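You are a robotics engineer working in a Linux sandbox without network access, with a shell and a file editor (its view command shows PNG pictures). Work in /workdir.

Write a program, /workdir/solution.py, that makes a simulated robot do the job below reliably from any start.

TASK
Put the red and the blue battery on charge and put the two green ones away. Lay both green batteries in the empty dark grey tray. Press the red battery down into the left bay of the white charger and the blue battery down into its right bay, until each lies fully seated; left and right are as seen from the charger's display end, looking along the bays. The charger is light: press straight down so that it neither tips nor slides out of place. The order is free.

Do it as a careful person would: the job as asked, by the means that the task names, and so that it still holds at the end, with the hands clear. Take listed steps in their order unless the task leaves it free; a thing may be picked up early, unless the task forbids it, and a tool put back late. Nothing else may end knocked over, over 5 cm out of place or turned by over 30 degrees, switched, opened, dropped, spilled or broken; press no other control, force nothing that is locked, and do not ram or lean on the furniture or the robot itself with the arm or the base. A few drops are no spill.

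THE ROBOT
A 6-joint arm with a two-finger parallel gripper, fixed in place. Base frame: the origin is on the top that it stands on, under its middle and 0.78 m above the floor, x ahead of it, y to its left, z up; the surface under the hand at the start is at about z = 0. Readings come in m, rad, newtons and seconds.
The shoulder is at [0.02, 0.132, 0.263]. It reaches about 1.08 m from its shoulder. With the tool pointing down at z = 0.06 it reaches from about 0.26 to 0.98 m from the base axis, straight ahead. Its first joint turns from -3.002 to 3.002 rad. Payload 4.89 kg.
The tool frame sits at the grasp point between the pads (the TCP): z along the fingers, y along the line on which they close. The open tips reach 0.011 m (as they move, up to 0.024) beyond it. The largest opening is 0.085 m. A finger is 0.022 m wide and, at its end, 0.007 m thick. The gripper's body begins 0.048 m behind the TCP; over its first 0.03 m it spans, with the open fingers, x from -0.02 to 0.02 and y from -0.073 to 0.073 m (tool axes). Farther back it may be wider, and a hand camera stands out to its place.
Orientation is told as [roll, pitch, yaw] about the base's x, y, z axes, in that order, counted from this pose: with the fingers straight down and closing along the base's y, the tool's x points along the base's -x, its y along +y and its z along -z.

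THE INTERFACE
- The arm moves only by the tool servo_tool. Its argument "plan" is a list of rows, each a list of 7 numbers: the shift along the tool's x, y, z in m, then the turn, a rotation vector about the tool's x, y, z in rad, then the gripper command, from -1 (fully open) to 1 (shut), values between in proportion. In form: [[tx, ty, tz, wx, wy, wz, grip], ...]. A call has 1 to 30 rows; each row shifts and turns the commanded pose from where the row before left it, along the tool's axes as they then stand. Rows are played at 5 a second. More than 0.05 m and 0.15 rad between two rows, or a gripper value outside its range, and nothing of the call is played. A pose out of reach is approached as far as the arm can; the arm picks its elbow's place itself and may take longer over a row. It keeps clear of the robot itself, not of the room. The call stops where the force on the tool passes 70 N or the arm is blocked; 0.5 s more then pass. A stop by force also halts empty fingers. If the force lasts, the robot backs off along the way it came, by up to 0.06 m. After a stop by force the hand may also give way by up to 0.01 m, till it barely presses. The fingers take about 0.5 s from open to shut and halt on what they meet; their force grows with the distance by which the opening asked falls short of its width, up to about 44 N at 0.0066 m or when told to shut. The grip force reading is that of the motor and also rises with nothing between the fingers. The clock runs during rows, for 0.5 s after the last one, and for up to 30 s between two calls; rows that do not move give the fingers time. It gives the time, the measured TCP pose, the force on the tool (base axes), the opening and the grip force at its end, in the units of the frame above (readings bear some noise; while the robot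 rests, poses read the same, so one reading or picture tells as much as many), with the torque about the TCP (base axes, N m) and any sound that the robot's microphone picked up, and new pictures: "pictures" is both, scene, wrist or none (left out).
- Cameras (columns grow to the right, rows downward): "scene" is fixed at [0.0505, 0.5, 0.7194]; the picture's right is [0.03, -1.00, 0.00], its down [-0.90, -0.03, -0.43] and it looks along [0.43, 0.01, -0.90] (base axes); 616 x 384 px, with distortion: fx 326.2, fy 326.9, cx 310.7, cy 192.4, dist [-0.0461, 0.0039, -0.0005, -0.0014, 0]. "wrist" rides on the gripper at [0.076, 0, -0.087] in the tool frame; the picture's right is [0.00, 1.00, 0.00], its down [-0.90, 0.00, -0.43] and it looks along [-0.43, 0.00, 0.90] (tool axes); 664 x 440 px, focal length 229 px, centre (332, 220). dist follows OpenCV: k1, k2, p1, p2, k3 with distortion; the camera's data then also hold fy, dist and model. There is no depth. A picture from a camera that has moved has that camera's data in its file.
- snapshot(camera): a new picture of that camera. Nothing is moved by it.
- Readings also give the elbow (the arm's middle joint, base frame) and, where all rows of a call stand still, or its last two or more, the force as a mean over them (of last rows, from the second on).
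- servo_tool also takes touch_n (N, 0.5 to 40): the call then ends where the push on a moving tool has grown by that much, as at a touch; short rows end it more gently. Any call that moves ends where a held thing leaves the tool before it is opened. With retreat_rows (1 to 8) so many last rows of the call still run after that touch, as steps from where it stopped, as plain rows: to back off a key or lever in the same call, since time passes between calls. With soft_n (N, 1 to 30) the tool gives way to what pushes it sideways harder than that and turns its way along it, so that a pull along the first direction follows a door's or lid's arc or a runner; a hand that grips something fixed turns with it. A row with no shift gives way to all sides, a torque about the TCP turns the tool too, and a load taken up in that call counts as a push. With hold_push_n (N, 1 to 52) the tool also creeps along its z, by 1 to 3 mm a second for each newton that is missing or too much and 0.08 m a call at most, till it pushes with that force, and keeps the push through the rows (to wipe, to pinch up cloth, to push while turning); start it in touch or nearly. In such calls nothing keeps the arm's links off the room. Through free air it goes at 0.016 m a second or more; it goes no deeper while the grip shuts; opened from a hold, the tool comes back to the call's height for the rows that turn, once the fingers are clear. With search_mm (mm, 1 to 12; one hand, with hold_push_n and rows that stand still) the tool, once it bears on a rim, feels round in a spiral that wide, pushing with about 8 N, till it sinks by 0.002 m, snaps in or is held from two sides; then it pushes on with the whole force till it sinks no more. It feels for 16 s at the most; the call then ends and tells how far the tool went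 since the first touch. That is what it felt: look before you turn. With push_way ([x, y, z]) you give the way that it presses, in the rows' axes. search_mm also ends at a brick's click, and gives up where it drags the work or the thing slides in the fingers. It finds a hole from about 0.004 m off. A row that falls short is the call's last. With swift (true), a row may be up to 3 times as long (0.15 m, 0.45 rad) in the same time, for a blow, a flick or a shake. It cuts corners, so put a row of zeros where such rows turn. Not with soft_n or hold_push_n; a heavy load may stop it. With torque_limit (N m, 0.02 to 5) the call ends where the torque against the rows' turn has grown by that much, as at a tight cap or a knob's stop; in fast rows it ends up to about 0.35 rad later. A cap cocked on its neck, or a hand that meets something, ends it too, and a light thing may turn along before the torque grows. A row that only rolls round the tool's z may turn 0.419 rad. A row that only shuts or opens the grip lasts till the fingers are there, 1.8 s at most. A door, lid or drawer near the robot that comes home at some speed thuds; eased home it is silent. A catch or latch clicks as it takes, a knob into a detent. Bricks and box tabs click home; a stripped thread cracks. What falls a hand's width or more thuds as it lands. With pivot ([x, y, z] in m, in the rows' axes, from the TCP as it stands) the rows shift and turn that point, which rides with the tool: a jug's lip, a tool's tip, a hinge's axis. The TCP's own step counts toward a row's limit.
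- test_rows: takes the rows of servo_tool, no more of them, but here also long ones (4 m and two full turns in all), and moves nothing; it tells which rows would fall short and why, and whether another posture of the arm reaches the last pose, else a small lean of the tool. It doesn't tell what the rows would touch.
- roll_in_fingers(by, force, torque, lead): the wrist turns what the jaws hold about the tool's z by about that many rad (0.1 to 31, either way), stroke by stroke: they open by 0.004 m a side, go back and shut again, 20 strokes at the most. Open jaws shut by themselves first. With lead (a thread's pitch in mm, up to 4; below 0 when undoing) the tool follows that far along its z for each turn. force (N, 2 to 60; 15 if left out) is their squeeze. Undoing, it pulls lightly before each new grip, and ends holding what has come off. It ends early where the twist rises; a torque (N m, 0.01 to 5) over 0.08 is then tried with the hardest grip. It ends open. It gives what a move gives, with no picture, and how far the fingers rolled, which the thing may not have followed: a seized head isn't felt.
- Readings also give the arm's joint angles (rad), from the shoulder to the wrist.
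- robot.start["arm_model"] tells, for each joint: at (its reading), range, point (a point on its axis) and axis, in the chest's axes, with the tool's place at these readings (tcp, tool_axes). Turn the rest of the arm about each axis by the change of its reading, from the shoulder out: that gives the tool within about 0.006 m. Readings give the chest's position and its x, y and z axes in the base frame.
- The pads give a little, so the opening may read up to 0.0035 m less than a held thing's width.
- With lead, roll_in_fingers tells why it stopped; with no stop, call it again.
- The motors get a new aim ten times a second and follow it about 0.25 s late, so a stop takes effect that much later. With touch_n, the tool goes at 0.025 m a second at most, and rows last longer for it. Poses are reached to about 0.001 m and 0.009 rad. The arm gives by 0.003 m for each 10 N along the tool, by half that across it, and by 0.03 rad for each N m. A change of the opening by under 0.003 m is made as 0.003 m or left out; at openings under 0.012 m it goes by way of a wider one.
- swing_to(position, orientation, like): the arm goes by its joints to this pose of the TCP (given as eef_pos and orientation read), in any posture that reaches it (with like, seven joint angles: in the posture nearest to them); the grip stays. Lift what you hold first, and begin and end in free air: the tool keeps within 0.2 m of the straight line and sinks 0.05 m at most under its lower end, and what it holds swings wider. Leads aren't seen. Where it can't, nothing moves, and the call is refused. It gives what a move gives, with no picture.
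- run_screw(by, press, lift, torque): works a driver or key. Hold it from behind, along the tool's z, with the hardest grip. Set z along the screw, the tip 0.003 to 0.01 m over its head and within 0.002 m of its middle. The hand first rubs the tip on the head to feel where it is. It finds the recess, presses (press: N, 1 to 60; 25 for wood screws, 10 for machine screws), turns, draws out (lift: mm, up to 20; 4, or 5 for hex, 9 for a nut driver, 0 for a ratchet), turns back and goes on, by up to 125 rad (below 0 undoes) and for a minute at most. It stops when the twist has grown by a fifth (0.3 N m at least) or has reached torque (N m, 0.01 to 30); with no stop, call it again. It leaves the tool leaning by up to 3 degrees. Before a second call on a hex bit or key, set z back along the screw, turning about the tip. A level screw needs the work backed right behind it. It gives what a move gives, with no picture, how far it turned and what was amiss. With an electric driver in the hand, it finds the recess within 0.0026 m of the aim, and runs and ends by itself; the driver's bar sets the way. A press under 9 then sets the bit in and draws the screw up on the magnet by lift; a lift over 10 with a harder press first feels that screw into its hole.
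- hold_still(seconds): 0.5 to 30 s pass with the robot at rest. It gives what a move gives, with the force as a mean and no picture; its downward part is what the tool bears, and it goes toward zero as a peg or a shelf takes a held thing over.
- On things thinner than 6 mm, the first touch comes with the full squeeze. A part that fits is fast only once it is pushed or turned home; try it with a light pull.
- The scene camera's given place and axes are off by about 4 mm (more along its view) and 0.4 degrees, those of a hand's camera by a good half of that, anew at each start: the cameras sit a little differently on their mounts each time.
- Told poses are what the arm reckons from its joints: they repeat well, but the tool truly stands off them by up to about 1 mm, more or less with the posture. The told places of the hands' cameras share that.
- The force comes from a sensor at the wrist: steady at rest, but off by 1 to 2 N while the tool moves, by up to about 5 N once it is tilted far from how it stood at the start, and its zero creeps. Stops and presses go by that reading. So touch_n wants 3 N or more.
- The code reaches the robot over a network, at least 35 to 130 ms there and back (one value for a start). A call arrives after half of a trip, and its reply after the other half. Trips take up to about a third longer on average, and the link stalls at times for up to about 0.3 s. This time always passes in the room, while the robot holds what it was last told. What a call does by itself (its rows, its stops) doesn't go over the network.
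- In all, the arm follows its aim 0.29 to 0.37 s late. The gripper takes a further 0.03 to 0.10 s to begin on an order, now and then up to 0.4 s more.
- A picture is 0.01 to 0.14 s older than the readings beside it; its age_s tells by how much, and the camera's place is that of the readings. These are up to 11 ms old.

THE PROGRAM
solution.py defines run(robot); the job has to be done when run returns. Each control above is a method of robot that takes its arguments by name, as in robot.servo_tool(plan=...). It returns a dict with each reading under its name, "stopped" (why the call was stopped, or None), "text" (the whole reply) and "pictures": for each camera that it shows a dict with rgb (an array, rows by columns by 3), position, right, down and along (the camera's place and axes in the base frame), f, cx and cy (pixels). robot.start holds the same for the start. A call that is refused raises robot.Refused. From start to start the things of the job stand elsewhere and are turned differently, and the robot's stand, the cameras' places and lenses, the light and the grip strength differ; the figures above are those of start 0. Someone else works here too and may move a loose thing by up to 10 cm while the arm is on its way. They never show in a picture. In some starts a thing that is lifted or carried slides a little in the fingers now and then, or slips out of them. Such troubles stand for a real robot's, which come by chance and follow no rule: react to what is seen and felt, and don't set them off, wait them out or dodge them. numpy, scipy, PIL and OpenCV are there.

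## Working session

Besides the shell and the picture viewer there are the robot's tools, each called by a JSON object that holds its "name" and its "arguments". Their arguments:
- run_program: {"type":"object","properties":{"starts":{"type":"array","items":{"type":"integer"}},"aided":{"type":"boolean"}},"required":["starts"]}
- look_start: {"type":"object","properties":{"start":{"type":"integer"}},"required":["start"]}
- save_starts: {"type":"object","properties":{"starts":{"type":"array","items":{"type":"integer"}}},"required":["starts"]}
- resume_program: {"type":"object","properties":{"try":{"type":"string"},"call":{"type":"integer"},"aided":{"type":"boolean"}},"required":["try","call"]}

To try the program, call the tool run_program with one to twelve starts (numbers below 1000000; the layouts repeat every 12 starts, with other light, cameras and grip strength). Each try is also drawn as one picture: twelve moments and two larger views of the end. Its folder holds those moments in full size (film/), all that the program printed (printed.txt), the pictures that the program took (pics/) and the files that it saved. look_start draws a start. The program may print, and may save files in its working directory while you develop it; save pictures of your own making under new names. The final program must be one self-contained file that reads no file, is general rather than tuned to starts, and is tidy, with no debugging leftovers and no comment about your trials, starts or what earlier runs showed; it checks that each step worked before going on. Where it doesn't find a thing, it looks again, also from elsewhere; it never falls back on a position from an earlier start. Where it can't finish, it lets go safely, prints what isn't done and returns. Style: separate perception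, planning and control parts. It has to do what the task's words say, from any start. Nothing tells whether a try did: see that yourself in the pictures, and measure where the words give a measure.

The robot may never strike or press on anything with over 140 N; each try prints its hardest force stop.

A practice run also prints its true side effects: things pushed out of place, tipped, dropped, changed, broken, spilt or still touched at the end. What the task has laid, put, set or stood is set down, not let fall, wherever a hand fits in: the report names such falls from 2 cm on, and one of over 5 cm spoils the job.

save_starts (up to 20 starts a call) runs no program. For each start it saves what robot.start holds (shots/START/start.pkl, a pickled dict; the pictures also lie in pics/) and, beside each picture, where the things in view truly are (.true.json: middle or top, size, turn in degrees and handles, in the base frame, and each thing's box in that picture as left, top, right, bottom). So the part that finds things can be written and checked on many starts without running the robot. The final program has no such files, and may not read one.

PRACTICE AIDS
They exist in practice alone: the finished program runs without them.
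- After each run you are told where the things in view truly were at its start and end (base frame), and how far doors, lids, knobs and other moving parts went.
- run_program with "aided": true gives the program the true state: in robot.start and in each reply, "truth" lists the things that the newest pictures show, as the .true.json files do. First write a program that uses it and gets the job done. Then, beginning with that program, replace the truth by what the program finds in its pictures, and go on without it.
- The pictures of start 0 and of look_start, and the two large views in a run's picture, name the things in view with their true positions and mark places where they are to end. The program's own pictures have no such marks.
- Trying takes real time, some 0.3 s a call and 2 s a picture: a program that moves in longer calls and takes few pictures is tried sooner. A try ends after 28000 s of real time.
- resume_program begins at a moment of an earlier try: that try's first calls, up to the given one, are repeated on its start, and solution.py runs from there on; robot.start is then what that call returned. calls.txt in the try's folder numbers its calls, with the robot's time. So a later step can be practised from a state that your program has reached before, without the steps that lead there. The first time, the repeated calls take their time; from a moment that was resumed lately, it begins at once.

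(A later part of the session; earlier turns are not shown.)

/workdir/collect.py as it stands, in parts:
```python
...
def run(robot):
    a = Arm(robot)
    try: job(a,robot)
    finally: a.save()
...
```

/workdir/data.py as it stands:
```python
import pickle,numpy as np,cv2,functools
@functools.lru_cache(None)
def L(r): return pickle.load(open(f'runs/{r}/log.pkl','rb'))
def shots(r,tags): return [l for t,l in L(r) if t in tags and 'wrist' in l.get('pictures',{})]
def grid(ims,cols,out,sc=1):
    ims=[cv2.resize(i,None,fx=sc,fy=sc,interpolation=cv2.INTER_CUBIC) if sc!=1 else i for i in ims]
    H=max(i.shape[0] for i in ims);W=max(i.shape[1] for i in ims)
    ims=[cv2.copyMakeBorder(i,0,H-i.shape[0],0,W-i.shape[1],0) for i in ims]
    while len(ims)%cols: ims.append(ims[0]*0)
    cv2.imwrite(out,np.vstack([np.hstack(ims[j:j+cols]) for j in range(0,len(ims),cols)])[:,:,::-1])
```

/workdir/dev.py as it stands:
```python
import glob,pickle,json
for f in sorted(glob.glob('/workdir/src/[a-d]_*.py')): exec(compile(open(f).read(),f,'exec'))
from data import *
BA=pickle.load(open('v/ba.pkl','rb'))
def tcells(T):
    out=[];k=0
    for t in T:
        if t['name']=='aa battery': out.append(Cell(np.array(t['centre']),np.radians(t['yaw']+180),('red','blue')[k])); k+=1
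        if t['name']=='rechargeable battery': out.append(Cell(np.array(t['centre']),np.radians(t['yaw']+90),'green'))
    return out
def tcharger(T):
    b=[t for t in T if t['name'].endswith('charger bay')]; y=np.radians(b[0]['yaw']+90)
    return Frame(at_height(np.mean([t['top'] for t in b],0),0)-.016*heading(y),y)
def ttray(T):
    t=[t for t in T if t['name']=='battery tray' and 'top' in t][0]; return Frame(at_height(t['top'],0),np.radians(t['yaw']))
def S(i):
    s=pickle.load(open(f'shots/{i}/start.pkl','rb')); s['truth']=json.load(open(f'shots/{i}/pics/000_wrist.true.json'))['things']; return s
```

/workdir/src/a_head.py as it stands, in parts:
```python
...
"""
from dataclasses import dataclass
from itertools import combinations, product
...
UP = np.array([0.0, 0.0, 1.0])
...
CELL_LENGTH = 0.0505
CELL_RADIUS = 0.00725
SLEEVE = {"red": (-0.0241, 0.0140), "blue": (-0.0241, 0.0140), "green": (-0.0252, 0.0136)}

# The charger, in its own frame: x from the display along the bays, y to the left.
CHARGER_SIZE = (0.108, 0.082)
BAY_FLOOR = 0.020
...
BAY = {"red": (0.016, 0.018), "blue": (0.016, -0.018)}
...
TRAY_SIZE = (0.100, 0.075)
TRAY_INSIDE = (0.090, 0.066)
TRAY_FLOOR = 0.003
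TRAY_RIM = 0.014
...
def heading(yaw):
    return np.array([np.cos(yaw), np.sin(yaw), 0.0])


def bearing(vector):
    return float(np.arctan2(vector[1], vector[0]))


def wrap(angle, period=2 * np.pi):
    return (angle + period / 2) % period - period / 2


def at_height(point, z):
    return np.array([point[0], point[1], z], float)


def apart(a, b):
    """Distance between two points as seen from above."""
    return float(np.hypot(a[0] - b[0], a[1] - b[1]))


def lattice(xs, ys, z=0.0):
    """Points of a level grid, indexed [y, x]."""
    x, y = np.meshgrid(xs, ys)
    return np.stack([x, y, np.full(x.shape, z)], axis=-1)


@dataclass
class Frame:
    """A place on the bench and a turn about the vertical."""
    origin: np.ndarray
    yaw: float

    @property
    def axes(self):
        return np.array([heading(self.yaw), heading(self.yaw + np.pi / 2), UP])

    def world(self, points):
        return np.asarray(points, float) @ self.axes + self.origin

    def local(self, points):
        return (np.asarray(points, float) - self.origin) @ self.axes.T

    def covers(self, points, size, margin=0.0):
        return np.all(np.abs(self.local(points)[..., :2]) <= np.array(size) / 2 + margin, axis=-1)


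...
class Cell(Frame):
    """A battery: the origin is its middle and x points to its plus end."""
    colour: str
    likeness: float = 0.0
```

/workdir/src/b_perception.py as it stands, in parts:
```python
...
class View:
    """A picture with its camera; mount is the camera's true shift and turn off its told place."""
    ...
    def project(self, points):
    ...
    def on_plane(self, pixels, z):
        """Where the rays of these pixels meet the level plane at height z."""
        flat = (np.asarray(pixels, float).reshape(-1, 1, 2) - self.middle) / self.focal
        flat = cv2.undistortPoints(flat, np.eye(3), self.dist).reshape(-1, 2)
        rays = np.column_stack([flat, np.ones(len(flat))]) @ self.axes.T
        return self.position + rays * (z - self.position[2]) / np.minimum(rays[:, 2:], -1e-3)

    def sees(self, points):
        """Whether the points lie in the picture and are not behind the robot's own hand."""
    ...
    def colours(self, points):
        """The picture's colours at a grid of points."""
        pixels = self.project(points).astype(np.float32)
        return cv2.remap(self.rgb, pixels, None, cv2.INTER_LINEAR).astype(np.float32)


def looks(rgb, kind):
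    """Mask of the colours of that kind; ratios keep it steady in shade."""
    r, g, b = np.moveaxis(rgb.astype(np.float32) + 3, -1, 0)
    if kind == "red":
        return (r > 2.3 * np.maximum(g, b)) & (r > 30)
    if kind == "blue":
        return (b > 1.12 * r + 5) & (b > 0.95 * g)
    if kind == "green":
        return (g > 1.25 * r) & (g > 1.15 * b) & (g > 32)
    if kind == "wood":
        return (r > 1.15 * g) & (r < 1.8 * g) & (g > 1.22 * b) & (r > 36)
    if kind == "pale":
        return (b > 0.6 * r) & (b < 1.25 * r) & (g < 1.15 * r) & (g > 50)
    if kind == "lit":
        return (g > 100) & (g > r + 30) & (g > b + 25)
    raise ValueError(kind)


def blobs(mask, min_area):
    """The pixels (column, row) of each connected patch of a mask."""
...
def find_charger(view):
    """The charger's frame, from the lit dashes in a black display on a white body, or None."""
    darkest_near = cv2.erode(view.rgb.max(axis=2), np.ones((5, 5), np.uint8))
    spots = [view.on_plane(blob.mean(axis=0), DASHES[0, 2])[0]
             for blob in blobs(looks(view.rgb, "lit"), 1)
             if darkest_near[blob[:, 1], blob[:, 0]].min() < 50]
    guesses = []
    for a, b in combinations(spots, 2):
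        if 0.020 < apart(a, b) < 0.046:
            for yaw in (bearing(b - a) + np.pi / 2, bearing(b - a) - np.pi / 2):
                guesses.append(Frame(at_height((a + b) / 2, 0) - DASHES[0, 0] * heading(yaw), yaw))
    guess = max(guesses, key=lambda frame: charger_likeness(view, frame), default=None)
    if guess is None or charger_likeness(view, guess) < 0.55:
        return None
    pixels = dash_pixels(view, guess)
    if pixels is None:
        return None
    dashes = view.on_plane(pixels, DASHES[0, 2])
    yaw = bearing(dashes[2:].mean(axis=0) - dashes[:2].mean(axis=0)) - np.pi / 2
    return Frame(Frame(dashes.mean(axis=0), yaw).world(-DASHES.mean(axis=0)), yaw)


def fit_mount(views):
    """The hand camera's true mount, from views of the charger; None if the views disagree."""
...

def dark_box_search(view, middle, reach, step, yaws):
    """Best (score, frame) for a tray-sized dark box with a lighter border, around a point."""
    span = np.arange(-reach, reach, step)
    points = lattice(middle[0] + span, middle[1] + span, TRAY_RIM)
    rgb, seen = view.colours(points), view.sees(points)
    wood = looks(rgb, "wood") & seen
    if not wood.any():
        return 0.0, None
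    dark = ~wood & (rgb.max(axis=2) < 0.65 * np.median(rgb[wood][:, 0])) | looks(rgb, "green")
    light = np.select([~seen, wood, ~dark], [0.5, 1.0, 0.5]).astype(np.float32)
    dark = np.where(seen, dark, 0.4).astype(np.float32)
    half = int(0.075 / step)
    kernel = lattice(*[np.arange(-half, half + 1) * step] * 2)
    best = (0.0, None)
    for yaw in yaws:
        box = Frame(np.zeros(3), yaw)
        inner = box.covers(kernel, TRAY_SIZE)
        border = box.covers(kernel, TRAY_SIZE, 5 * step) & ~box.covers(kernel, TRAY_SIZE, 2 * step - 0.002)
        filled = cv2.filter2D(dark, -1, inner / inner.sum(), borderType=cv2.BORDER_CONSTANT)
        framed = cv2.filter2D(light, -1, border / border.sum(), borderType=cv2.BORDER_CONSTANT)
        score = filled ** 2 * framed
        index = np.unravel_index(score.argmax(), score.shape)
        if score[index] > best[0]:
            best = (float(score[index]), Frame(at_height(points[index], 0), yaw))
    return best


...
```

```bash
cd /workdir && python3 - <<'EOF'
s=open('src/b_perception.py').read()
s=s.replace("return (r > 2.3 * np.maximum(g, b)) & (r > 30)","return r > 2.1 * np.maximum(g, b) + 7")
s=s[:s.index('def dark_box_search')]+'''def best_dark_box(view, middle, reach, step, yaws):
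    """The best tray-sized dark box with a lighter border within reach of a point."""
    half = int(0.075 / step)
    span = np.arange(-reach - half * step, reach + half * step, step)
    points = lattice(middle[0] + span, middle[1] + span, TRAY_RIM)
    rgb, seen = view.colours(points), view.sees(points)
    wood = looks(rgb, "wood") & seen
    best = Frame(at_height(middle, 0), 0.0)
    if not wood.any():
        return best
    dark = ~wood & (rgb.max(axis=2) < 0.65 * np.median(rgb[wood][:, 0])) | looks(rgb, "green")
    light = np.select([~seen, wood, ~dark], [0.5, 1.0, 0.4]).astype(np.float32)
    dark = np.where(seen, dark, 0.4).astype(np.float32)
    kernel = lattice(*[np.arange(-half, half + 1) * step] * 2)
    for yaw in yaws:
        box = Frame(np.zeros(3), yaw)
        inner = box.covers(kernel, TRAY_SIZE)
        border = box.covers(kernel, TRAY_SIZE, 5 * step) & ~box.covers(kernel, TRAY_SIZE, 2 * step - 0.002)
        filled = cv2.filter2D(dark, -1, inner / inner.sum())
        framed = cv2.filter2D(light, -1, border / border.sum())
        score = (filled ** 2 * framed)[half:-half, half:-half]
        row, column = np.unravel_index(score.argmax(), score.shape)
        if score.max() > best.likeness:
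            best = Frame(at_height(points[row + half, column + half], 0), yaw, likeness=score.max())
    return best


def find_tray(view, near, reach):
    """The tray's frame if it shows within reach of a point, or None."""
    rough = best_dark_box(view, near, reach, 0.003, np.radians(np.arange(0, 180, 7.5)))
    if rough.likeness < 0.55:
        return None
    fine = best_dark_box(view, rough.origin, 0.012, 0.001, rough.yaw + np.radians(np.arange(-8, 9)))
    return Frame(fine.origin, fine.yaw, likeness=rough.likeness)


def tray_still_there(view, tray):
    """Whether no bare wood shows in the part of the tray's place that is in view."""
    points = tray.world(lattice(np.linspace(-0.046, 0.046, 47), np.linspace(-0.034, 0.034, 35), TRAY_RIM))
    seen = view.sees(points)
    return seen.any() and looks(view.colours(points), "wood")[seen].mean() < 0.15


def greens_in_tray(view, tray):
    """How many green sleeves the tray holds, by their area as seen from above."""
    step = 0.0005
    xs, ys = (np.arange(-side / 2, side / 2, step) for side in TRAY_INSIDE)
    green = looks(view.colours(tray.world(lattice(xs, ys, TRAY_FLOOR + CELL_RADIUS))), "green")
    green = cv2.morphologyEx(green.astype(np.uint8), cv2.MORPH_CLOSE, np.ones((11, 11), np.uint8))
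    return int(green.sum() * step ** 2 / (np.ptp(SLEEVE["green"]) * 2 * CELL_RADIUS) + 0.35)


def sleeve_line(view, cell):
    """Correct a cell's line from the sides of its sleeve: (cell, the sleeve's width), or None."""
    low, high = SLEEVE[cell.colour]
    offsets = np.linspace(-0.014, 0.014, 113)
    across = np.cross(heading(cell.yaw), cell.origin - view.position)
    across /= np.linalg.norm(across)
    middles, widths = [], []
    for stations in (low + np.linspace(0.003, 0.012, 10), high - np.linspace(0.003, 0.012, 10)):
        line = cell.origin + stations[:, None] * heading(cell.yaw)
        share = looks(view.colours(line[:, None] + offsets[:, None] * across), cell.colour).mean(axis=0)
        inside = offsets[share > 0.25]
        if len(inside) == 0:
            return None
        runs = np.split(inside, np.flatnonzero(np.diff(inside) > 0.004) + 1)
        left, right = min(runs, key=lambda run: abs(run.mean()))[[0, -1]]
        # Where a twin lies right beside the cell, only the outer side tells.
        if right - left > 0.019 and right == offsets[-1]:
            right = left + 2 * CELL_RADIUS
        elif right - left > 0.019 and left == offsets[0]:
            left = right - 2 * CELL_RADIUS
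        middle = line.mean(axis=0) + (left + right) / 2 * across
        middles.append(view.on_plane(view.project(middle), cell.origin[2])[0])
        widths.append(right - left)
    yaw = bearing(middles[1] - middles[0])
    origin = np.mean(middles, axis=0) - (low + high) / 2 * heading(yaw)
    return Cell(origin, yaw, colour=cell.colour), float(np.mean(widths))


def skin_colours(view, cell, stations):
    """Colours on the side of a cell that faces the camera, indexed [around, along]."""
    toward = cell.local(view.position)
    angles = np.arctan2(toward[1], toward[2]) + np.linspace(-0.7, 0.7, 15)
    ring = CELL_RADIUS * np.column_stack([0 * angles, np.sin(angles), np.cos(angles)])
    return view.colours(cell.world(ring[:, None] + np.outer(stations, [1, 0, 0])))


def sleeve_ends(view, cell, gap=0.012):
    """Where the sleeve begins and ends along the cell's axis, across print or shade up to gap."""
    step = 0.0001
    stations = np.arange(-0.055, 0.045, step)
    rgb = skin_colours(view, cell, stations)
    inside = np.flatnonzero(looks(rgb, cell.colour).mean(axis=0) > 0.35)
    if len(inside) == 0:
        return None
    inside = max(np.split(inside, np.flatnonzero(np.diff(inside) > gap / step) + 1), key=len)
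    slope = gaussian_filter1d(np.median(rgb @ TINT[cell.colour], axis=0), 0.0004 / step, order=1)
    ends = []
    for index, sign in ((inside[0], 1), (inside[-1], -1)):
        near = np.abs(stations - stations[index]) < 0.0015
        ends.append(stations[near][np.argmax(sign * slope[near])])
    return np.array(ends)


def fit_sleeve(view, guess):
    """Fit a cell at the guess's height to the picture: (cell, sleeve length, width), or None."""
    cell = guess
    for _ in range(3):
        line = sleeve_line(view, cell)
        ends = sleeve_ends(view, line[0]) if line else None
        if ends is None:
            return None
        cell, width = line
        cell.origin = cell.world([ends.mean() - np.mean(SLEEVE[cell.colour]), 0, 0])
    return cell, ends[1] - ends[0], width


def sleeve_patches(view, colour):
    """Rough cells on the bench, one for each patch of that colour with about a sleeve's size."""
    size = int(np.clip(0.0035 * view.focal[0] / view.position[2], 2, 7)) | 1
    mask = cv2.morphologyEx(looks(view.rgb, colour).astype(np.uint8), cv2.MORPH_CLOSE,
                            np.ones((size, size), np.uint8))
    for blob in blobs(mask, 8):
        millimetres = 1000 * view.on_plane(blob, CELL_RADIUS)[:, :2].astype(np.float32)
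        middle, sides, degrees = cv2.minAreaRect(millimetres)
        if 24 < max(sides) < 70 and 5 < min(sides) < 38:
            patch = Frame(at_height(np.array(middle) / 1000, CELL_RADIUS),
                          np.radians(degrees + (90 if sides[1] > sides[0] else 0)))
            spare = min(sides) / 2000 - CELL_RADIUS
            for aside in (-spare, spare) if min(sides) > 25 else (0,):
                yield Cell(patch.world([-np.mean(SLEEVE[colour]), aside, 0]), patch.yaw, colour=colour)


def judge_cell(view, cell, length, width):
    """Turn a fitted cell so that x points to its pale cap, and rate how like a cell it is."""
    middle = np.mean(SLEEVE[cell.colour])
    beyond = length / 2 + np.linspace(0.002, 0.008, 7)
    caps = [skin_colours(view, cell, middle + way * beyond) for way in (1, -1)]
    plus = int(np.argmax([np.mean(rgb[..., 2] / (rgb[..., 0] + 25)) for rgb in caps]))
    sleeve = middle + np.linspace(-length / 2, length / 2, 30)
    filled = looks(skin_colours(view, cell, sleeve), cell.colour).mean()
    sides = [view.colours(cell.world(lattice(sleeve, way * np.linspace(0.012, 0.017, 4)))) for way in (1, -1)]
    alone = max(np.mean([looks(rgb, "wood").mean() for rgb in sides]),
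                min(looks(rgb, "pale").mean() for rgb in sides))
    whole = view.sees(cell.world(lattice(middle + np.array([-1, 0, 1]) * beyond[-1], [-0.005, 0.005]))).all()
    shape = (np.interp(length, [0.028, 0.035, 0.048, 0.054], [0, 1, 1, 0])
             * np.interp(width, [0.005, 0.009, 0.018, 0.021], [0, 1, 1, 0])
             * np.interp(filled, [0.45, 0.68], [0, 1]))
    likeness = whole * shape * (looks(caps[plus], "pale").mean() + alone) / 2
    return Cell(cell.world([2 * middle * plus, 0, 0]), cell.yaw + np.pi * plus, likeness, cell.colour)


def find_cells(view, colour):
    """The cells of that colour in a picture, placed as if they lay on the bench."""
    fits = [fit_sleeve(view, guess) for guess in sleeve_patches(view, colour)]
    cells = [judge_cell(view, *fit) for fit in fits if fit]
    return [cell for cell in cells if cell.likeness > 0.38]


def with_height(view, cell):
    """A cell seen from straight above, at the height that its apparent size tells."""
    ends = sleeve_ends(view, cell)
    if ends is None:
        return cell
    nearer = 1 - np.ptp(SLEEVE[cell.colour]) / np.ptp(ends)
    rise = nearer * (view.position - cell.origin - CELL_RADIUS * UP)
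    return replace(cell, origin=cell.origin + rise) if rise[2] > 0.006 else cell


def held_cell(view, expected):
    """Where a cell is between the fingers, plus end away from the camera; None if it is askew.

    A slide along the cell moves both ends of its sleeve alike in the picture, whereas
    sinking moves the far end more than the near one.
    """
    ends = sleeve_ends(view, expected, gap=0.03)
    if ends is None:
        return None
    near, far = ends - SLEEVE[expected.colour]
    if abs(near - far) > 0.0035:
        return None
    sunk = 0.0 if abs(near - far) < 0.0008 else (near - far) / 0.55
    return replace(expected, origin=expected.world([0.6 * near + 0.4 * far + 0.67 * sunk, 0, -sunk]))


def cell_at_bay(view, charger, bay):
    """The red or blue cell that lies in or along a bay, or None."""
    for colour in BAY:
        seat = Cell(charger.world([*BAY[bay], BAY_FLOOR + CELL_RADIUS]), charger.yaw, colour=colour)
        fit = fit_sleeve(view, seat)
        if fit and fit[1] > 0.028:
            along, aside, _ = np.abs(seat.local(fit[0].origin))
            if along < 0.013 and aside < 0.005 and abs(wrap(fit[0].yaw - seat.yaw)) < 0.25:
                return fit[0]
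    return None


class Room:
    """How far each point around a place is from the nearest obstacle (below 0 inside one)."""

    def __init__(self, frame, reach, step, is_free):
        self.frame, self.reach, self.step = frame, reach, step
        span = np.arange(-reach, reach + step / 2, step)
        self.points = frame.world(lattice(span, span))
        free = cv2.medianBlur(is_free(self.points).astype(np.uint8), 5)
        self.distance = step * np.clip(cv2.distanceTransform(free, cv2.DIST_L2, 5)
                                       - cv2.distanceTransform(1 - free, cv2.DIST_L2, 5), -999, 999)

    def least(self, outlines):
        """The least room along each outline, given in the frame's own x and y."""
        index = np.rint((outlines[..., :2] + self.reach) / self.step).astype(int)
        index = np.clip(index, 0, len(self.distance) - 1)
        return self.distance[index[..., 1], index[..., 0]].min(axis=-1)


def room_around_cell(view, cell):
    def is_free(points):
        own = cell.covers(points, (CELL_LENGTH + 0.003, 2 * CELL_RADIUS), 0.002)
        return looks(view.colours(points), "wood") | own
    return Room(Frame(at_height(cell.origin, 0), cell.yaw), 0.05, 0.0005, is_free)


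def room_in_tray(view, tray):
    def is_free(points):
        rgb = view.colours(points)
        green = looks(rgb, "green")
        by_green = cv2.dilate(green.astype(np.uint8), np.ones((25, 25), np.uint8)) > 0
        cap = by_green & (rgb[..., 1] > 0.75 * np.median(rgb[green][:, 1])) if green.any() else green
        return tray.covers(points, TRAY_INSIDE) & ~green & ~cap
    return Room(Frame(at_height(tray.origin, TRAY_FLOOR + CELL_RADIUS), tray.yaw), 0.07, 0.001, is_free)


def room_on_bench(view, near, reach, step):
    def is_free(points):
        return looks(view.colours(points), "wood") & view.sees(points)
    return Room(Frame(at_height(near, 0), 0.0), reach, step, is_free)


'''
open('src/b_perception.py','w').write(s)
s=open('src/a_head.py').read()
s=s.replace("from dataclasses import dataclass","from dataclasses import dataclass, replace")
s=s.replace('''    """A place on the bench and a turn about the vertical."""
    origin: np.ndarray
    yaw: float
''','''    """A thing's place, its turn about the vertical and how sure its sighting is (0 to 1)."""
    origin: np.ndarray
    yaw: float
    likeness: float = 0.0
''').replace('''    colour: str
    likeness: float = 0.0
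''','''    colour: str = ""
''').replace("@dataclass","@dataclass(eq=False)")
s=s.replace('''"green": (-0.0252, 0.0136)}
''','''"green": (-0.0252, 0.0136)}
TINT = {"red": (1, -1.1, 0), "blue": (-0.9, 0, 1), "green": (-0.95, 1, 0)}
''')
open('src/a_head.py','w').write(s)
EOF
sed -i "s/np.radians(t\['yaw'\]+180),('red','blue')\[k\])/np.radians(t['yaw']+180),colour=('red','blue')[k])/; s/np.radians(t\['yaw'\]+90),'green')/np.radians(t['yaw']+90),colour='green')/" dev.py
cat > t5.py <<'EOF'
from dev import *
for i in range(40):
    s=S(i); TC=tcells(s['truth']); tc=tcharger(s['truth']); o='%d d=%.2f'%(i,apart(tc.origin,s['eef_pos']))
    for cam in('scene','wrist'):
        v=View(s['pictures'][cam],opening=.085 if cam=='wrist' else None); c=find_charger(v)
        o+=' | '+cam[0]+(' CH%.0f'%(apart(c.origin,tc.origin)*1e3) if c else '')
        for col in SLEEVE:
            for c in find_cells(v,col):
                ok=min(apart(t.origin,c.origin) for t in TC)<.04
                o+=' %s%.1f'%(col[0],c.likeness)+('' if ok else 'X%s'%np.round(tc.local(c.origin)[:2],2))
    print(o)
n=0
for i in range(12):
    for tag,l in L(f'005_start{i}'):
        if tag in('over','cal','look','look2','tray','end','laid') and l.get('pictures'):
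            v=View(l['pictures']['wrist'],BA[i][0],l['opening']); TC=tcells(l['truth']); tc=tcharger(L(f'005_start{i}')[0][1]['truth'])
            F=[c for col in SLEEVE for c in find_cells(v,col)]
            for c in F:
                if min(apart(t.origin,c.origin) for t in TC)>.04: print('false',i,tag,c.colour,round(c.likeness,2),np.round(tc.local(c.origin)[:2],2))
            for t in TC:
                if v.sees(t.world(lattice([-.036,0,.03],[-.01,.01]))).all():
                    n+=1
                    if min([apart(t.origin,c.origin) for c in F]+[1])>.04: print('miss',i,tag,t.colour,t.origin[2],v.project(t.origin).round())
print(n)
EOF
python3 t5.py
```

```text
0 d=0.51 | s r0.9 b1.0 g1.0 | w
1 d=0.26 | s g1.0 g1.0 | w b1.0 g1.0 g1.0
2 d=0.30 | s r0.5 g1.0 g1.0 | w CH3 r0.8 b0.9 g1.0 g1.0
3 d=0.34 | s r0.7 b0.6 g1.0 g1.0 | w r0.6 g0.9 g1.0
4 d=0.31 | s r0.7 g1.0 g1.0 | w CH1 r0.7 b0.5 g1.0 g1.0
5 d=0.31 | s r0.7 b0.7 g1.0 g1.0 | w r0.7 g0.9
6 d=0.47 | s r0.5 g1.0 g1.0 | w
7 d=0.31 | s g0.6 | w CH3 r0.9 b1.0 g1.0
8 d=0.32 | s r0.8 b0.9 g1.0 g1.0 | w CH10 b1.0
9 d=0.31 | s r0.7 b0.6 g1.0 g1.0 | w b0.8 g0.9 g1.0
10 d=0.36 | s g0.9 g1.0 | w b0.4 g0.8 g0.9
11 d=0.51 | s r0.9 b1.0 g0.9 g1.0 | w CH7 b0.8
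12 d=0.39 | s b0.9 g1.0 g1.0 | w r0.5 g1.0 g1.0
13 d=0.52 | s g0.4X[ 0.05 -0.21] | w CH11 g1.0
14 d=0.53 | s | w g1.0 g0.9
15 d=0.53 | s r0.6X[-0.08 -0.7 ] | w CH14 r0.6 g1.0 g0.8
16 d=0.53 | s r0.5 g1.0 g1.0 | w g1.0 g1.0
17 d=0.55 | s r0.8 b0.5 g0.9 g1.0 | w
18 d=0.37 | s g0.5X[ 0.03 -0.19] | w r0.7 b0.9 g1.0
19 d=0.59 | s r0.4X[-0.09 -0.64] r0.9 g1.0 g1.0 | w
20 d=0.45 | s b1.0 g1.0 g0.9 | w
21 d=0.61 | s g0.6X[ 0.03 -0.19] | w g0.9 g0.9
22 d=0.54 | s g0.9 g1.0 | w r0.7 r0.7 b0.8
23 d=0.33 | s r0.7 b1.0 g1.0 g1.0 | w CH2 r0.8 b0.9
24 d=0.63 | s b0.9 g0.8 g1.0 | w
25 d=0.48 | s g0.4X[ 0.05 -0.19] | w g0.8
26 d=0.44 | s r0.6 g1.0 g1.0 | w r0.6 b0.7 g0.9 g0.8
27 d=0.33 | s r0.5 g1.0 g1.0 | w CH13 g1.0
28 d=0.31 | s r0.6 g1.0 g1.0 | w CH4 r0.8 b0.7 g1.0 g1.0
29 d=0.23 | s g0.4 g0.5X[ 0.04 -0.2 ] | w CH7 r1.0 b1.0 g1.0 g1.0
30 d=0.25 | s r0.7 b0.5 g1.0 g1.0 | w r0.7 g1.0 g0.9
31 d=0.37 | s | w g1.0 g1.0
32 d=0.56 | s CH4 r0.5 b0.9 g1.0 g0.9 | w g1.0
33 d=0.46 | s r0.8 b0.9 g1.0 | w CH10 r0.5 b0.8 g0.8
34 d=0.66 | s g1.0 g1.0 | w g1.0
35 d=0.31 | s r0.7 b0.9 g1.0 g1.0 | w r0.9 b1.0 g0.9
36 d=0.45 | s | w g1.0 g1.0
37 d=0.54 | s r0.7 g1.0 g1.0 | w g0.8 g1.0
38 d=0.49 | s r0.5 g1.0 g0.9 | w r0.7 b0.8
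39 d=0.51 | s r0.6 g0.8 g0.9 | w r0.6
miss 6 cal red 0.007 [359. 339.]
miss 7 over red 0.007 [328. 189.]
351
```

```bash
cd /workdir && cat > src/c_planning.py <<'EOF'
# --------------------------------------------------------------------------------------
# Planning
# --------------------------------------------------------------------------------------

REACH = (0.32, 0.95)
CAMERA_BEHIND = 0.076

# Heights of the TCP.
SURVEY_Z = 0.19
LOOK_Z = 0.09
OVER_CHARGER_Z = 0.068
OVER_BENCH_Z = 0.052


@dataclass(eq=False)
class Grasp:
    """Where the TCP goes in the cell's frame, and whether the pads take its ends or its sides."""
    offset: np.ndarray
    by_ends: bool
    opening: float
    merit: float

    @property
    def width(self):
        return CELL_LENGTH if self.by_ends else 2 * CELL_RADIUS


def tips_below_tcp(opening):
    """The fingers swing on an arc, so their tips sink as they shut."""
    return 0.0243 - 2.4 * (opening - 0.011) ** 2


def within_reach(point):
    radius = apart(point, (0, 0))
    return at_height(point * np.clip(radius, *REACH) / radius, point[2])


def camera_over(point, yaw, z):
    """The place of the TCP that puts the hand's camera straight above a point."""
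    return within_reach(at_height(point + CAMERA_BEHIND * heading(yaw), z))


def gatherings(things):
    """The middles of the groups that sightings form, the weightiest group first."""
    while things:
        groups = [[other for other in things if apart(other.origin, thing.origin) < 0.25] for thing in things]
        group = max(groups, key=lambda members: sum(member.likeness ** 3 for member in members))
        yield np.mean([member.origin for member in group], axis=0)
        things = [thing for thing in things if thing not in group]


def plan_grasps(room):
    """The ways to take a cell, the one that leaves the fingers most room first."""
    finger = lattice(np.linspace(-0.5, 0.5, 12) * FINGER_WIDTH, [0, FINGER_THICKNESS]).reshape(-1, 3)
    kinds = [(False, shift) for shift in (0, -0.01, 0.01, -0.02, 0.02)]
    kinds += [(True, shift) for shift in (0, -0.006, 0.006)]
    grasps = []
    for by_ends, shift in kinds:
        half = CELL_LENGTH / 2 if by_ends else CELL_RADIUS
        order = [1, 0, 2] if by_ends else [0, 1, 2]
        options = []
        for left, right in product((0.007, 0.004, 0.002), repeat=2):
            fingers = np.concatenate([finger + [shift, half + left, 0],
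                                      finger * [1, -1, 1] + [shift, -half - right, 0]])
            merit = min(room.least(fingers[:, order]), left, right, 0.004) + 0.02 * (left + right)
            merit -= 0.1 * abs(shift) + 0.003 * by_ends
            offset = np.array([shift, (left - right) / 2, 0])[order]
            options.append(Grasp(offset, by_ends, 2 * half + left + right, merit))
        grasps.append(max(options, key=lambda grasp: grasp.merit))
    return sorted(grasps, key=lambda grasp: -grasp.merit)


def grasps_by_feel():
    """The ways to try on a cell that lies on another thing, where pictures don't tell the room."""
    return [Grasp(np.array([x, y, 0.0]), by_ends, 0.072 if by_ends else 0.026, 0.0)
            for by_ends, x, y in ((False, 0, 0), (True, -0.004, 0), (False, -0.016, 0), (False, 0.012, 0))]


def plan_tray_place(room):
    """The place in the tray that leaves a cell and the fingers room, off to one side."""
    body = lattice(np.linspace(-0.5, 0.5, 18) * CELL_LENGTH, [-CELL_RADIUS, 0, CELL_RADIUS])
    fingers = lattice(np.linspace(-0.5, 0.5, 8) * FINGER_WIDTH,
                      np.array([-1, 1]) * (CELL_RADIUS + FINGER_THICKNESS + 0.0025))
    outline = np.concatenate([body.reshape(-1, 3), fingers.reshape(-1, 3)])
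    spots = lattice(np.linspace(-0.028, 0.028, 57), np.linspace(-0.016, 0.016, 17)).reshape(-1, 3)
    options = []
    for yaw in np.radians(np.arange(0, 180, 10)):
        merit = np.minimum(room.least(spots[:, None] + Frame(np.zeros(3), yaw).world(outline)), 0.0045)
        merit += 0.02 * (np.abs(spots[:, 0]) - np.abs(spots[:, 1])) + 0.0005 * np.sin(yaw)
        options.append((merit.max(), Frame(room.frame.world(spots[merit.argmax()]), room.frame.yaw + yaw)))
    return max(options, key=lambda option: option[0])[1]


def plan_free_spot(room, toward, enough):
    """A spot of bare bench with enough room around it, as near to a point as may be."""
    merit = np.minimum(room.distance, enough) - 0.05 * np.linalg.norm(room.points - toward, axis=-1)
    return room.points[np.unravel_index(merit.argmax(), merit.shape)]


def carry_height(start, goal, charger):
    """The lowest height that takes a cell over everything on a straight way."""
    passes_charger = charger.covers(np.linspace(start, goal, 30), CHARGER_SIZE, 0.035).any()
    return OVER_CHARGER_Z if passes_charger else OVER_BENCH_Z


EOF
cat > src/d_control.py <<'EOF'
# --------------------------------------------------------------------------------------
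# Control
# --------------------------------------------------------------------------------------

class Mishap(Exception):
    """A step did not come off; the job looks again and goes on from what it sees."""


class Arm:
    """Moves the upright hand, always reckoning from its measured pose."""

    ROW_TIME = 0.2
    ROW_TURN = 0.14
    MAX_ROWS = 30
    TOUCH = 4.0

    def __init__(self, robot):
        self.robot = robot
        self.reply = robot.start
        self.grip = -1.0
        self.holding = False
        model = robot.start["arm_model"]
        self.base_axis = np.array(model["point"][0])
        self.arm_offset = np.dot(np.array(model["tcp"]) - self.base_axis, model["axis"][1])
        self.wrist_limit = model["range"][-1][1] - 0.04

    @property
    def position(self):
        return np.array(self.reply["eef_pos"], float)

    @property
    def yaw(self):
        return self.reply["orientation"][2]

    @property
    def opening(self):
        return self.reply["opening"]

    def turn_range(self, position):
        """The least and the greatest change of yaw that the wrist allows at a position."""
        def base_angle(point):
            return bearing(point - self.base_axis) - np.arcsin(self.arm_offset / apart(point, self.base_axis))
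        wrist = self.reply["joint angles"][-1] + wrap(base_angle(position) - base_angle(self.position))
        return wrist - self.wrist_limit, wrist + self.wrist_limit

    def turn_to(self, position, yaws):
        """The shortest allowed turn that comes nearest to one of these yaws."""
        wanted = np.array([wrap(yaw - self.yaw) + laps * 2 * np.pi for yaw in yaws for laps in (-1, 0, 1)])
        allowed = np.clip(wanted, *self.turn_range(position))
        return allowed[np.argmin(np.abs(wanted) + 1000 * np.abs(wanted - allowed))]

    def play(self, steps, **options):
        """Play rows at the present grip; returns whether a touch ended them."""
        rows = [[*map(float, step), self.grip] for step in steps]
        for first in range(0, len(rows), self.MAX_ROWS):
            try:
                self.reply = self.robot.servo_tool(plan=rows[first:first + self.MAX_ROWS], **options)
            except self.robot.Refused as refusal:
                raise Mishap(f"a move was refused ({refusal})") from refusal
            stopped = self.reply["stopped"]
            if self.holding and (self.opening < 0.007 or "left the tool" in (stopped or "")):
                self.holding = False
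                raise Mishap("the battery slipped out of the fingers")
            if stopped and "as much as was asked" in stopped:
                return True
            if stopped:
                raise Mishap(f"the arm was {stopped}")
        return False

    def move(self, position, yaws=None, speed=0.2, feel=False):
        """Go straight to a position and to one of the yaws; returns whether it felt a touch."""
        way = position - self.position
        first = np.array(self.reply["orientation"], float)
        last = np.array([0, 0, self.yaw + self.turn_to(position, yaws or [self.yaw])])
        count = 1 + int(max(np.linalg.norm(way) / (speed * self.ROW_TIME),
                            np.linalg.norm(last - first) / self.ROW_TURN))
        tool = Rotation.from_euler("xyz", np.linspace(first, last, count + 1)) * Rotation.from_euler("y", np.pi)
        steps = np.hstack([tool[:-1].inv().apply(way / count), (tool[:-1].inv() * tool[1:]).as_rotvec()])
        return self.play(steps, **({"touch_n": self.TOUCH} if feel else {}))

    def rise_to(self, z, speed=0.1):
        if self.position[2] < z - 0.002:
            self.move(at_height(self.position, z), speed=speed)

    def open_to(self, opening):
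        self.holding = False
        self.grip = float(np.clip(1 - 2 * opening / MAX_OPENING, -1, 1))
        self.play(np.zeros((2, 6)))

    def shut_on(self, width):
        self.open_to(0.0)
        if not width - 0.004 < self.opening < width + 0.003:
            raise Mishap("the fingers did not shut on the battery")
        self.holding = True

    def press(self, force):
        """Push straight down from a touch, ease off again and return the force that was reached."""
        self.play(np.zeros((15, 6)), hold_push_n=force)
        reached = self.reply["force"][2]
        self.play([[0, 0, -0.003, 0, 0, 0]] * 9)
        return reached

    def picture(self):
        """The hand camera's picture, taken at rest."""
        self.play(np.zeros((1, 6)), pictures="wrist")
        return self.reply["pictures"]["wrist"]


EOF
cat > src/e_job.py <<'EOF'
# --------------------------------------------------------------------------------------
# The job
# --------------------------------------------------------------------------------------

PRESS_FORCE = 28.0
ROUNDS = 8


class Job:
    """Takes the steps, checks each one and repeats what did not come off."""

    def __init__(self, robot):
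        self.arm = Arm(robot)
        self.mount = np.zeros(6)
        pictures = robot.start["pictures"]
        self.views = [View(pictures["scene"]), View(pictures["wrist"], opening=self.arm.opening)]
        self.middle = None
        self.charger = None
        self.tray = None
        self.free_spot = None
        self.last_place = {}
        self.pressed = set()
        self.greens_away = 0

    # Looking

    def look(self):
        picture = self.arm.picture()
        return View(picture, self.mount, self.arm.opening)

    def look_from(self, position, yaws=None):
        if self.arm.grip > -1:
            self.arm.rise_to(LOOK_Z)
            self.arm.open_to(MAX_OPENING)
        self.arm.rise_to(min(position[2], LOOK_Z))
        self.arm.move(within_reach(position), yaws)
        return self.look()

    def look_down_on(self, point):
        position = camera_over(point, self.arm.yaw, LOOK_Z)
        yaw = self.arm.yaw + np.clip(0, *self.arm.turn_range(position) + np.array([0.1, -0.1]))
        return self.look_from(camera_over(point, yaw, LOOK_Z), [yaw])

    def look_around(self, spots):
        """Wide views to all sides from above each of these spots."""
        for spot in spots:
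            position = within_reach(at_height(spot, SURVEY_Z))
            centred = self.arm.yaw + np.mean(self.arm.turn_range(position))
            for yaw in sorted(centred + np.array([-2.1, 0, 2.1]), key=lambda y: abs(y - self.arm.yaw)):
                yield self.look_from(position, [yaw])

    def search_views(self, near=None):
        """Views of the work area: first of a likely place, then from its middle and its sides."""
        if near is not None:
            yield self.look_down_on(near)
        area = Frame(self.middle, self.charger.yaw)
        yield from self.look_around(area.world([[0, 0, 0], [-0.14, 0, 0], [0, 0.14, 0], [0, -0.14, 0]]))

    def likely_spots(self):
        """Places to seek the charger from: where things of the job show, then over bare bench."""
        visited = []
        for _ in range(6):
            things = [find_charger(view) for view in self.views]
            things += [cell for view in self.views for colour in SLEEVE for cell in find_cells(view, colour)]
            spots = list(gatherings([thing for thing in things if thing and thing.likeness > 0.65]))
            spots.append(self.views[1].position)
            for view in self.views:
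                room = room_on_bench(view, view.position, 0.7, 0.01)
                spots += list(room.points[room.distance > 0.1])
            spot = next((spot for spot in map(within_reach, spots)
                         if all(apart(spot, other) > 0.2 for other in visited)), None)
            if spot is not None:
                visited.append(spot)
                yield spot

    def find_work_area(self):
        for view in self.look_around(self.likely_spots()):
            self.views.append(view)
            self.charger = find_charger(view)
            if self.charger:
                cells = [cell.origin for seen in self.views for colour in SLEEVE for cell in find_cells(seen, colour)
                         if cell.likeness > 0.65 and apart(cell.origin, self.charger.origin) < 0.4]
                self.middle = np.mean(cells + [self.charger.world([-0.1, 0, 0])] * (1 + len(cells)), axis=0)
                return
        raise Mishap("the charger was not found")

    def calibrate(self):
        """Find the hand camera's true mount from views of the charger's display from all round."""
        for _ in range(3):
            self.locate_charger()
            display = self.charger.world(DASHES.mean(axis=0))
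            low, high = np.array(self.arm.turn_range(display)) + self.arm.yaw
            poses = [(high - 1.4, 0.043, 0.07), (high - 1.4, -0.02, 0.07), ((low + high) / 2, 0.03, 0.09),
                     (low + 1.4, -0.02, 0.07), (low + 1.4, 0.043, 0.07)]
            mount = fit_mount([self.look_from(at_height(display + ahead * heading(yaw), z), [yaw])
                               for yaw, ahead, z in poses])
            if mount is not None:
                self.mount = mount
                return
        raise Mishap("the views of the charger did not agree")

    def settle_on(self, thing, find):
        """Look down on a thing till it shows twice in the same place: (thing, view), or None."""
        before = None
        for _ in range(15):
            view = self.look() if before and apart(before.origin, thing.origin) < 0.01 else self.look_down_on(thing.origin)
            seen = find(view, thing.origin)
            if seen is None:
                return None
            if before and apart(seen.origin, thing.origin) < 0.0015:
                return seen, view
            before, thing = thing, seen
        return None

    def locate(self, name, near, find):
        """Seek a thing, at its last place first, and measure it from straight above."""
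        found = None if near is None else self.settle_on(Frame(near, 0.0), find)
        if found:
            return found
        for view in self.search_views():
            thing = find(view, self.middle if near is None else near)
            found = thing and self.settle_on(thing, find)
            if found:
                return found
        raise Mishap(f"the {name} was not found")

    def locate_charger(self):
        self.charger, view = self.locate("charger", self.charger.origin, lambda view, _: find_charger(view))
        return view

    def locate_tray(self):
        self.tray, view = self.locate("tray", self.tray and self.tray.origin,
                                      lambda view, near: find_tray(view, near, 0.25))
        return view

    def is_put_away(self, cell):
        ends = cell.world([[-CELL_LENGTH / 2, 0, 0], [CELL_LENGTH / 2, 0, 0]])
        return cell.colour == "green" and self.tray.covers(ends, TRAY_INSIDE, 0.004).all()

    def locate_cell(self, colour):
        def find(view, near):
            cells = [cell for cell in find_cells(view, colour) if not self.is_put_away(cell)]
            return max(cells, key=lambda cell: cell.likeness - 2 * apart(cell.origin, near), default=None)
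        cell, view = self.locate(f"{colour} battery", self.last_place.get(colour), find)
        self.last_place[colour] = cell.origin
        self.free_spot = plan_free_spot(room_on_bench(view, cell.origin, 0.16, 0.002), self.middle, 0.045)
        return with_height(view, cell), view

    # Handling

    def take(self, cell, grasp):
        """Grasp and lift a cell; False if it has moved meanwhile or the fingers find no room."""
        arm = self.arm
        yaws = [cell.yaw + np.pi / 2, cell.yaw - np.pi / 2] if grasp.by_ends else [cell.yaw]
        if cell.colour == "green" and not grasp.by_ends:
            yaws.append(cell.yaw + np.pi)
        arm.move(at_height(cell.world(grasp.offset), max(LOOK_Z, cell.origin[2] + 0.06)), yaws)
        arm.open_to(grasp.opening)
        arm.move(cell.world(grasp.offset) + 0.05 * UP, speed=0.05, feel=True)
        fit = fit_sleeve(self.look(), cell)
        if fit is None or apart(fit[0].origin, cell.origin) > 0.008 or abs(cell.local(fit[0].origin)[1]) > 0.003:
            return False

        # The tips go below the cell's axis, but a cell for the charger has to stand out under them.
        on_bench = cell.origin[2] < CELL_RADIUS + 0.001
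        depth = 0.0045 if on_bench and cell.colour in BAY else 0.0058
        goal = cell.world(grasp.offset) + (tips_below_tcp(grasp.width) - depth) * UP
        if arm.move(goal, speed=0.02, feel=True):
            reached = cell.origin[2] - (arm.position[2] - tips_below_tcp(grasp.opening))
            if reached < (0.001 if on_bench else -0.005):
                return False
            sinking = tips_below_tcp(grasp.width) - tips_below_tcp(grasp.opening)
            arm.move(arm.position + (sinking + 0.0005) * UP)
        arm.shut_on(grasp.width)
        self.hang = arm.position[2] - cell.origin[2]
        arm.rise_to(arm.position[2] + 0.02, speed=0.05)
        return True

    def pick(self, colour):
        """End with a cell of that colour held level by its sides, shifting it first if need be."""
        misses = 0
        before = None
        for _ in range(8):
            cell, view = self.locate_cell(colour)
            misses = misses + 1 if before and apart(before.origin, cell.origin) < 0.003 else 0
            before = cell
            on_bench = cell.origin[2] < CELL_RADIUS + 0.001
            grasps = plan_grasps(room_around_cell(view, cell)) if on_bench else grasps_by_feel()
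            grasp = grasps[misses % len(grasps)]
            if self.take(cell, grasp):
                if on_bench and not grasp.by_ends and abs(grasp.offset[0]) < 0.012:
                    self.carried = (colour, Frame(self.arm.position, self.arm.yaw).local(cell.origin)[0])
                    return
                self.set_aside()
        raise Mishap(f"the {colour} battery could not be grasped")

    def carry(self, place, yaws=None):
        z = max(carry_height(self.arm.position, place, self.charger), self.arm.position[2])
        self.arm.rise_to(z, speed=0.05)
        self.arm.move(at_height(place, z), yaws, speed=0.1)

    def set_down(self, floor):
        """Lower what is held till it touches, and let go if that is at the floor's height."""
        arm = self.arm
        resting = floor + CELL_RADIUS + self.hang
        arm.move(at_height(arm.position, resting - 0.012), speed=0.012, feel=True)
        return arm.position[2] - resting

    def let_go(self):
        self.arm.open_to(self.arm.opening + 0.006)
        self.arm.rise_to(max(OVER_CHARGER_Z, self.arm.position[2] + 0.015), speed=0.06)

    def set_aside(self):
        self.carry(self.free_spot)
        self.set_down(0.0)
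        self.let_go()

    # The steps

    def offset_to_bay(self, colour):
        """The level shift that brings the held cell over its bay, from one picture of both."""
        view = self.look()
        charger = find_charger(view)
        if charger is None:
            raise Mishap("the charger is no longer where it was")
        self.charger = charger
        hand = Frame(self.arm.position, self.arm.yaw)
        cell = held_cell(view, Cell(hand.world([self.carried[1], 0, -self.hang]), hand.yaw, colour=colour))
        if cell is None:
            raise Mishap(f"the {colour} battery sits askew in the fingers")
        return at_height(charger.world([*BAY[colour], 0]) - cell.origin, 0)

    def lay_in_bay(self, colour):
        """Lower the held cell till the fingertips meet the bay's rim, which shows that it is in."""
        arm = self.arm
        self.carry(self.charger.world([-0.095, BAY[colour][1], 0]), [self.charger.yaw])
        self.carry(self.charger.world([BAY[colour][0] - self.carried[1], BAY[colour][1], 0]))
        on_rim = BAY_RIM + tips_below_tcp(2 * CELL_RADIUS)
        for trial in (0, 0.0008, -0.0008, 0.0017, -0.0017, 0):
            arm.rise_to(OVER_CHARGER_Z, speed=0.04)
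            for z in (0.063, 0.059):
                offset = self.offset_to_bay(colour) + trial * heading(self.charger.yaw)
                if np.linalg.norm(offset) > 0.012:
                    raise Mishap("the charger has been moved")
                arm.move(at_height(arm.position + offset, z), [self.charger.yaw], speed=0.012, feel=True)
            goal = arm.position + self.offset_to_bay(colour) + trial * heading(self.charger.yaw)
            if not arm.move(at_height(goal, 0.0565), speed=0.006, feel=True):
                arm.move(at_height(goal, on_rim - 0.005), speed=0.005, feel=True)
            if arm.position[2] < on_rim + 0.0008:
                break
        self.let_go()

    def centre_in_bay(self, colour):
        """Nudge a cell that rests on an end wall into its bay, from both its ends."""
        arm = self.arm
        z = BAY_RIM + 0.002 + tips_below_tcp(CELL_LENGTH)
        arm.rise_to(LOOK_Z)
        arm.open_to(MAX_OPENING)
        arm.move(self.charger.world([*BAY[colour], LOOK_Z]), [self.charger.yaw + np.pi / 2, self.charger.yaw - np.pi / 2])
        arm.move(self.charger.world([*BAY[colour], z + 0.01]), speed=0.025, feel=True)
        if not arm.move(self.charger.world([*BAY[colour], z]), speed=0.02, feel=True):
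            for opening in (0.070, 0.060, 0.0545, CELL_LENGTH):
                arm.open_to(opening)
        self.let_go()

    def press_home(self, colour):
        """Press a cell straight down with the shut fingertips, once it feels level in its bay."""
        arm = self.arm
        seated = BAY_FLOOR + 2 * CELL_RADIUS + tips_below_tcp(0.0)
        for _ in range(3):
            view = self.look_from(self.charger.world([*BAY[colour], 0.08]), [self.charger.yaw])
            charger = find_charger(view)
            cell = charger and cell_at_bay(view, charger, colour)
            if cell is None or cell.colour != colour or apart(charger.origin, self.charger.origin) > 0.005:
                raise Mishap(f"the {colour} battery does not show in its bay")
            self.charger = charger
            arm.open_to(0.0)
            if not arm.move(charger.world([*BAY[colour], seated + 0.012]), speed=0.025, feel=True):
                arm.move(charger.world([*BAY[colour], seated - 0.005]), speed=0.008, feel=True)
            if abs(arm.position[2] - seated) < 0.0015:
                if arm.press(PRESS_FORCE) > 0.88 * PRESS_FORCE:
                    self.pressed.add(colour)
                    return
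            elif arm.position[2] > seated:
                self.centre_in_bay(colour)
        self.clear_bay(cell)
        raise Mishap(f"the {colour} battery would not seat")

    def clear_bay(self, cell):
        self.last_place[cell.colour] = self.free_spot
        if self.take(cell, grasps_by_feel()[1]):
            self.set_aside()

    def charge(self, colour):
        """Bring that cell into its bay and press it home; True if there was nothing left to do."""
        cell = cell_at_bay(self.locate_charger(), self.charger, colour)
        if cell and cell.colour == colour and colour in self.pressed:
            return True
        self.pressed.discard(colour)
        if cell and cell.colour != colour:
            self.clear_bay(cell)
            return False
        if cell is None:
            self.pick(colour)
            self.lay_in_bay(colour)
        self.press_home(colour)
        return False

    def put_away(self, count):
        """See to it that the tray holds that many green cells; True if it already did."""
        view = self.locate_tray()
        self.greens_away = greens_in_tray(view, self.tray)
        if self.greens_away >= count:
            return True
        place = plan_tray_place(room_in_tray(view, self.tray))
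        self.pick("green")
        yaw = self.arm.yaw + self.arm.turn_to(place.origin, [place.yaw, place.yaw + np.pi])
        self.carry(place.origin - self.carried[1] * heading(yaw), [yaw])
        if not tray_still_there(self.look(), self.tray):
            raise Mishap("the tray is no longer where it was")
        if self.set_down(TRAY_FLOOR) > 0.005:
            raise Mishap("something is in the way in the tray")
        self.let_go()
        self.last_place.pop("green")
        return False

    def recover(self, mishap):
        """Tell what went wrong, put down what is held and get the hand clear."""
        print(f"Looking again: {mishap}.")
        for action in (self.set_aside if self.arm.holding else self.let_go, self.let_go):
            try:
                return action()
            except Mishap as further:
                print(f"Also: {further}.")

    def attempt(self, step, *arguments):
        try:
            return step(*arguments)
        except Mishap as mishap:
            self.recover(mishap)
            self.last_place.clear()
            return False

    def prepare(self):
        self.find_work_area()
        self.calibrate()
        return True

    def not_done(self):
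        missing = [f"the {colour} battery is not pressed into its bay" for colour in BAY if colour not in self.pressed]
        if self.greens_away < 2:
            missing.append(f"only {self.greens_away} of the two green batteries showed in the tray")
        return missing

    def run(self):
        if self.attempt(self.prepare) or self.attempt(self.prepare):
            steps = [(self.charge, "red"), (self.charge, "blue"), (self.put_away, 1), (self.put_away, 2)]
            for _ in range(ROUNDS):
                if all([self.attempt(*step) for step in steps]):
                    break
        self.attempt(self.arm.rise_to, 0.15)
        missing = self.not_done()
        print("Not done: " + "; ".join(missing) + "." if missing else "Done.")


def run(robot):
    Job(robot).run()
EOF
cat > wrap.py <<'EOF'


_plain_run = run
def run(robot):
    import pickle, time
    log=[('start',robot.start)]; stack=[]; out=open('trace.txt','w')
    np.set_printoptions(precision=4,suppress=True,linewidth=200)
    def short(x):
        if isinstance(x,(View,)): return 'view'
        if isinstance(x,Frame): return '%s(%s %.0f L%.2f)'%(getattr(x,'colour','F'),x.origin,np.degrees(wrap(x.yaw)),x.likeness)
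        if isinstance(x,(tuple,list)): return '('+', '.join(map(short,x))+')'
        if isinstance(x,float): return '%.4f'%x
        return getattr(x,'__name__',None) or str(x)
    def traced(name,f):
        def g(self,*a,**k):
            print(' '*len(stack)+'>',name,short(a),file=out); stack.append(name)
            try: r=f(self,*a,**k)
            except Exception as e:
                print(' '*len(stack)+'!',name,repr(e),file=out); raise
            finally: stack.pop()
            if r is not None: print(' '*len(stack)+'<',name,short(r),file=out)
            return r
        return g
    for n,f in list(vars(Job).items()):
        if callable(f) and n[0]!='_' and not n.startswith(('look','is_','attempt','run','search','likely','settle')) and n!='locate': setattr(Job,n,traced(n,f))
    class R:
        start=robot.start; Refused=robot.Refused
        def __getattr__(s,n): return getattr(robot,n)
        def servo_tool(s,**k):
            l=robot.servo_tool(**k); log.append(('/'.join(stack),l))
            print(' '*len(stack)+'#%d t%.0f'%(len(log)-1,l['time_s']),l['eef_pos'],l['orientation'],'F',l['force'],'op',l['opening'],'PIC' if k.get('pictures') else '',(l['stopped'] or '')[:50],file=out)
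            return l
    try: _plain_run(R())
    finally:
        out.close(); pickle.dump(log,open('log.pkl','wb'))
EOF
cat > build.sh <<'EOF'
cd /workdir
cat src/[a-e]_*.py > solution.py
[ "$1" = dev ] && cat wrap.py $2 >> solution.py
python3 -m py_compile solution.py; wc -l solution.py
EOF
sed -i 's/    return Frame(Frame(dashes.mean(axis=0), yaw).world(-DASHES.mean(axis=0)), yaw)/    origin = Frame(dashes.mean(axis=0), yaw).world(-DASHES.mean(axis=0))\n    return Frame(origin, yaw, charger_likeness(view, guess))/' src/b_perception.py
sh build.sh dev
```

```text
1100 solution.py
```

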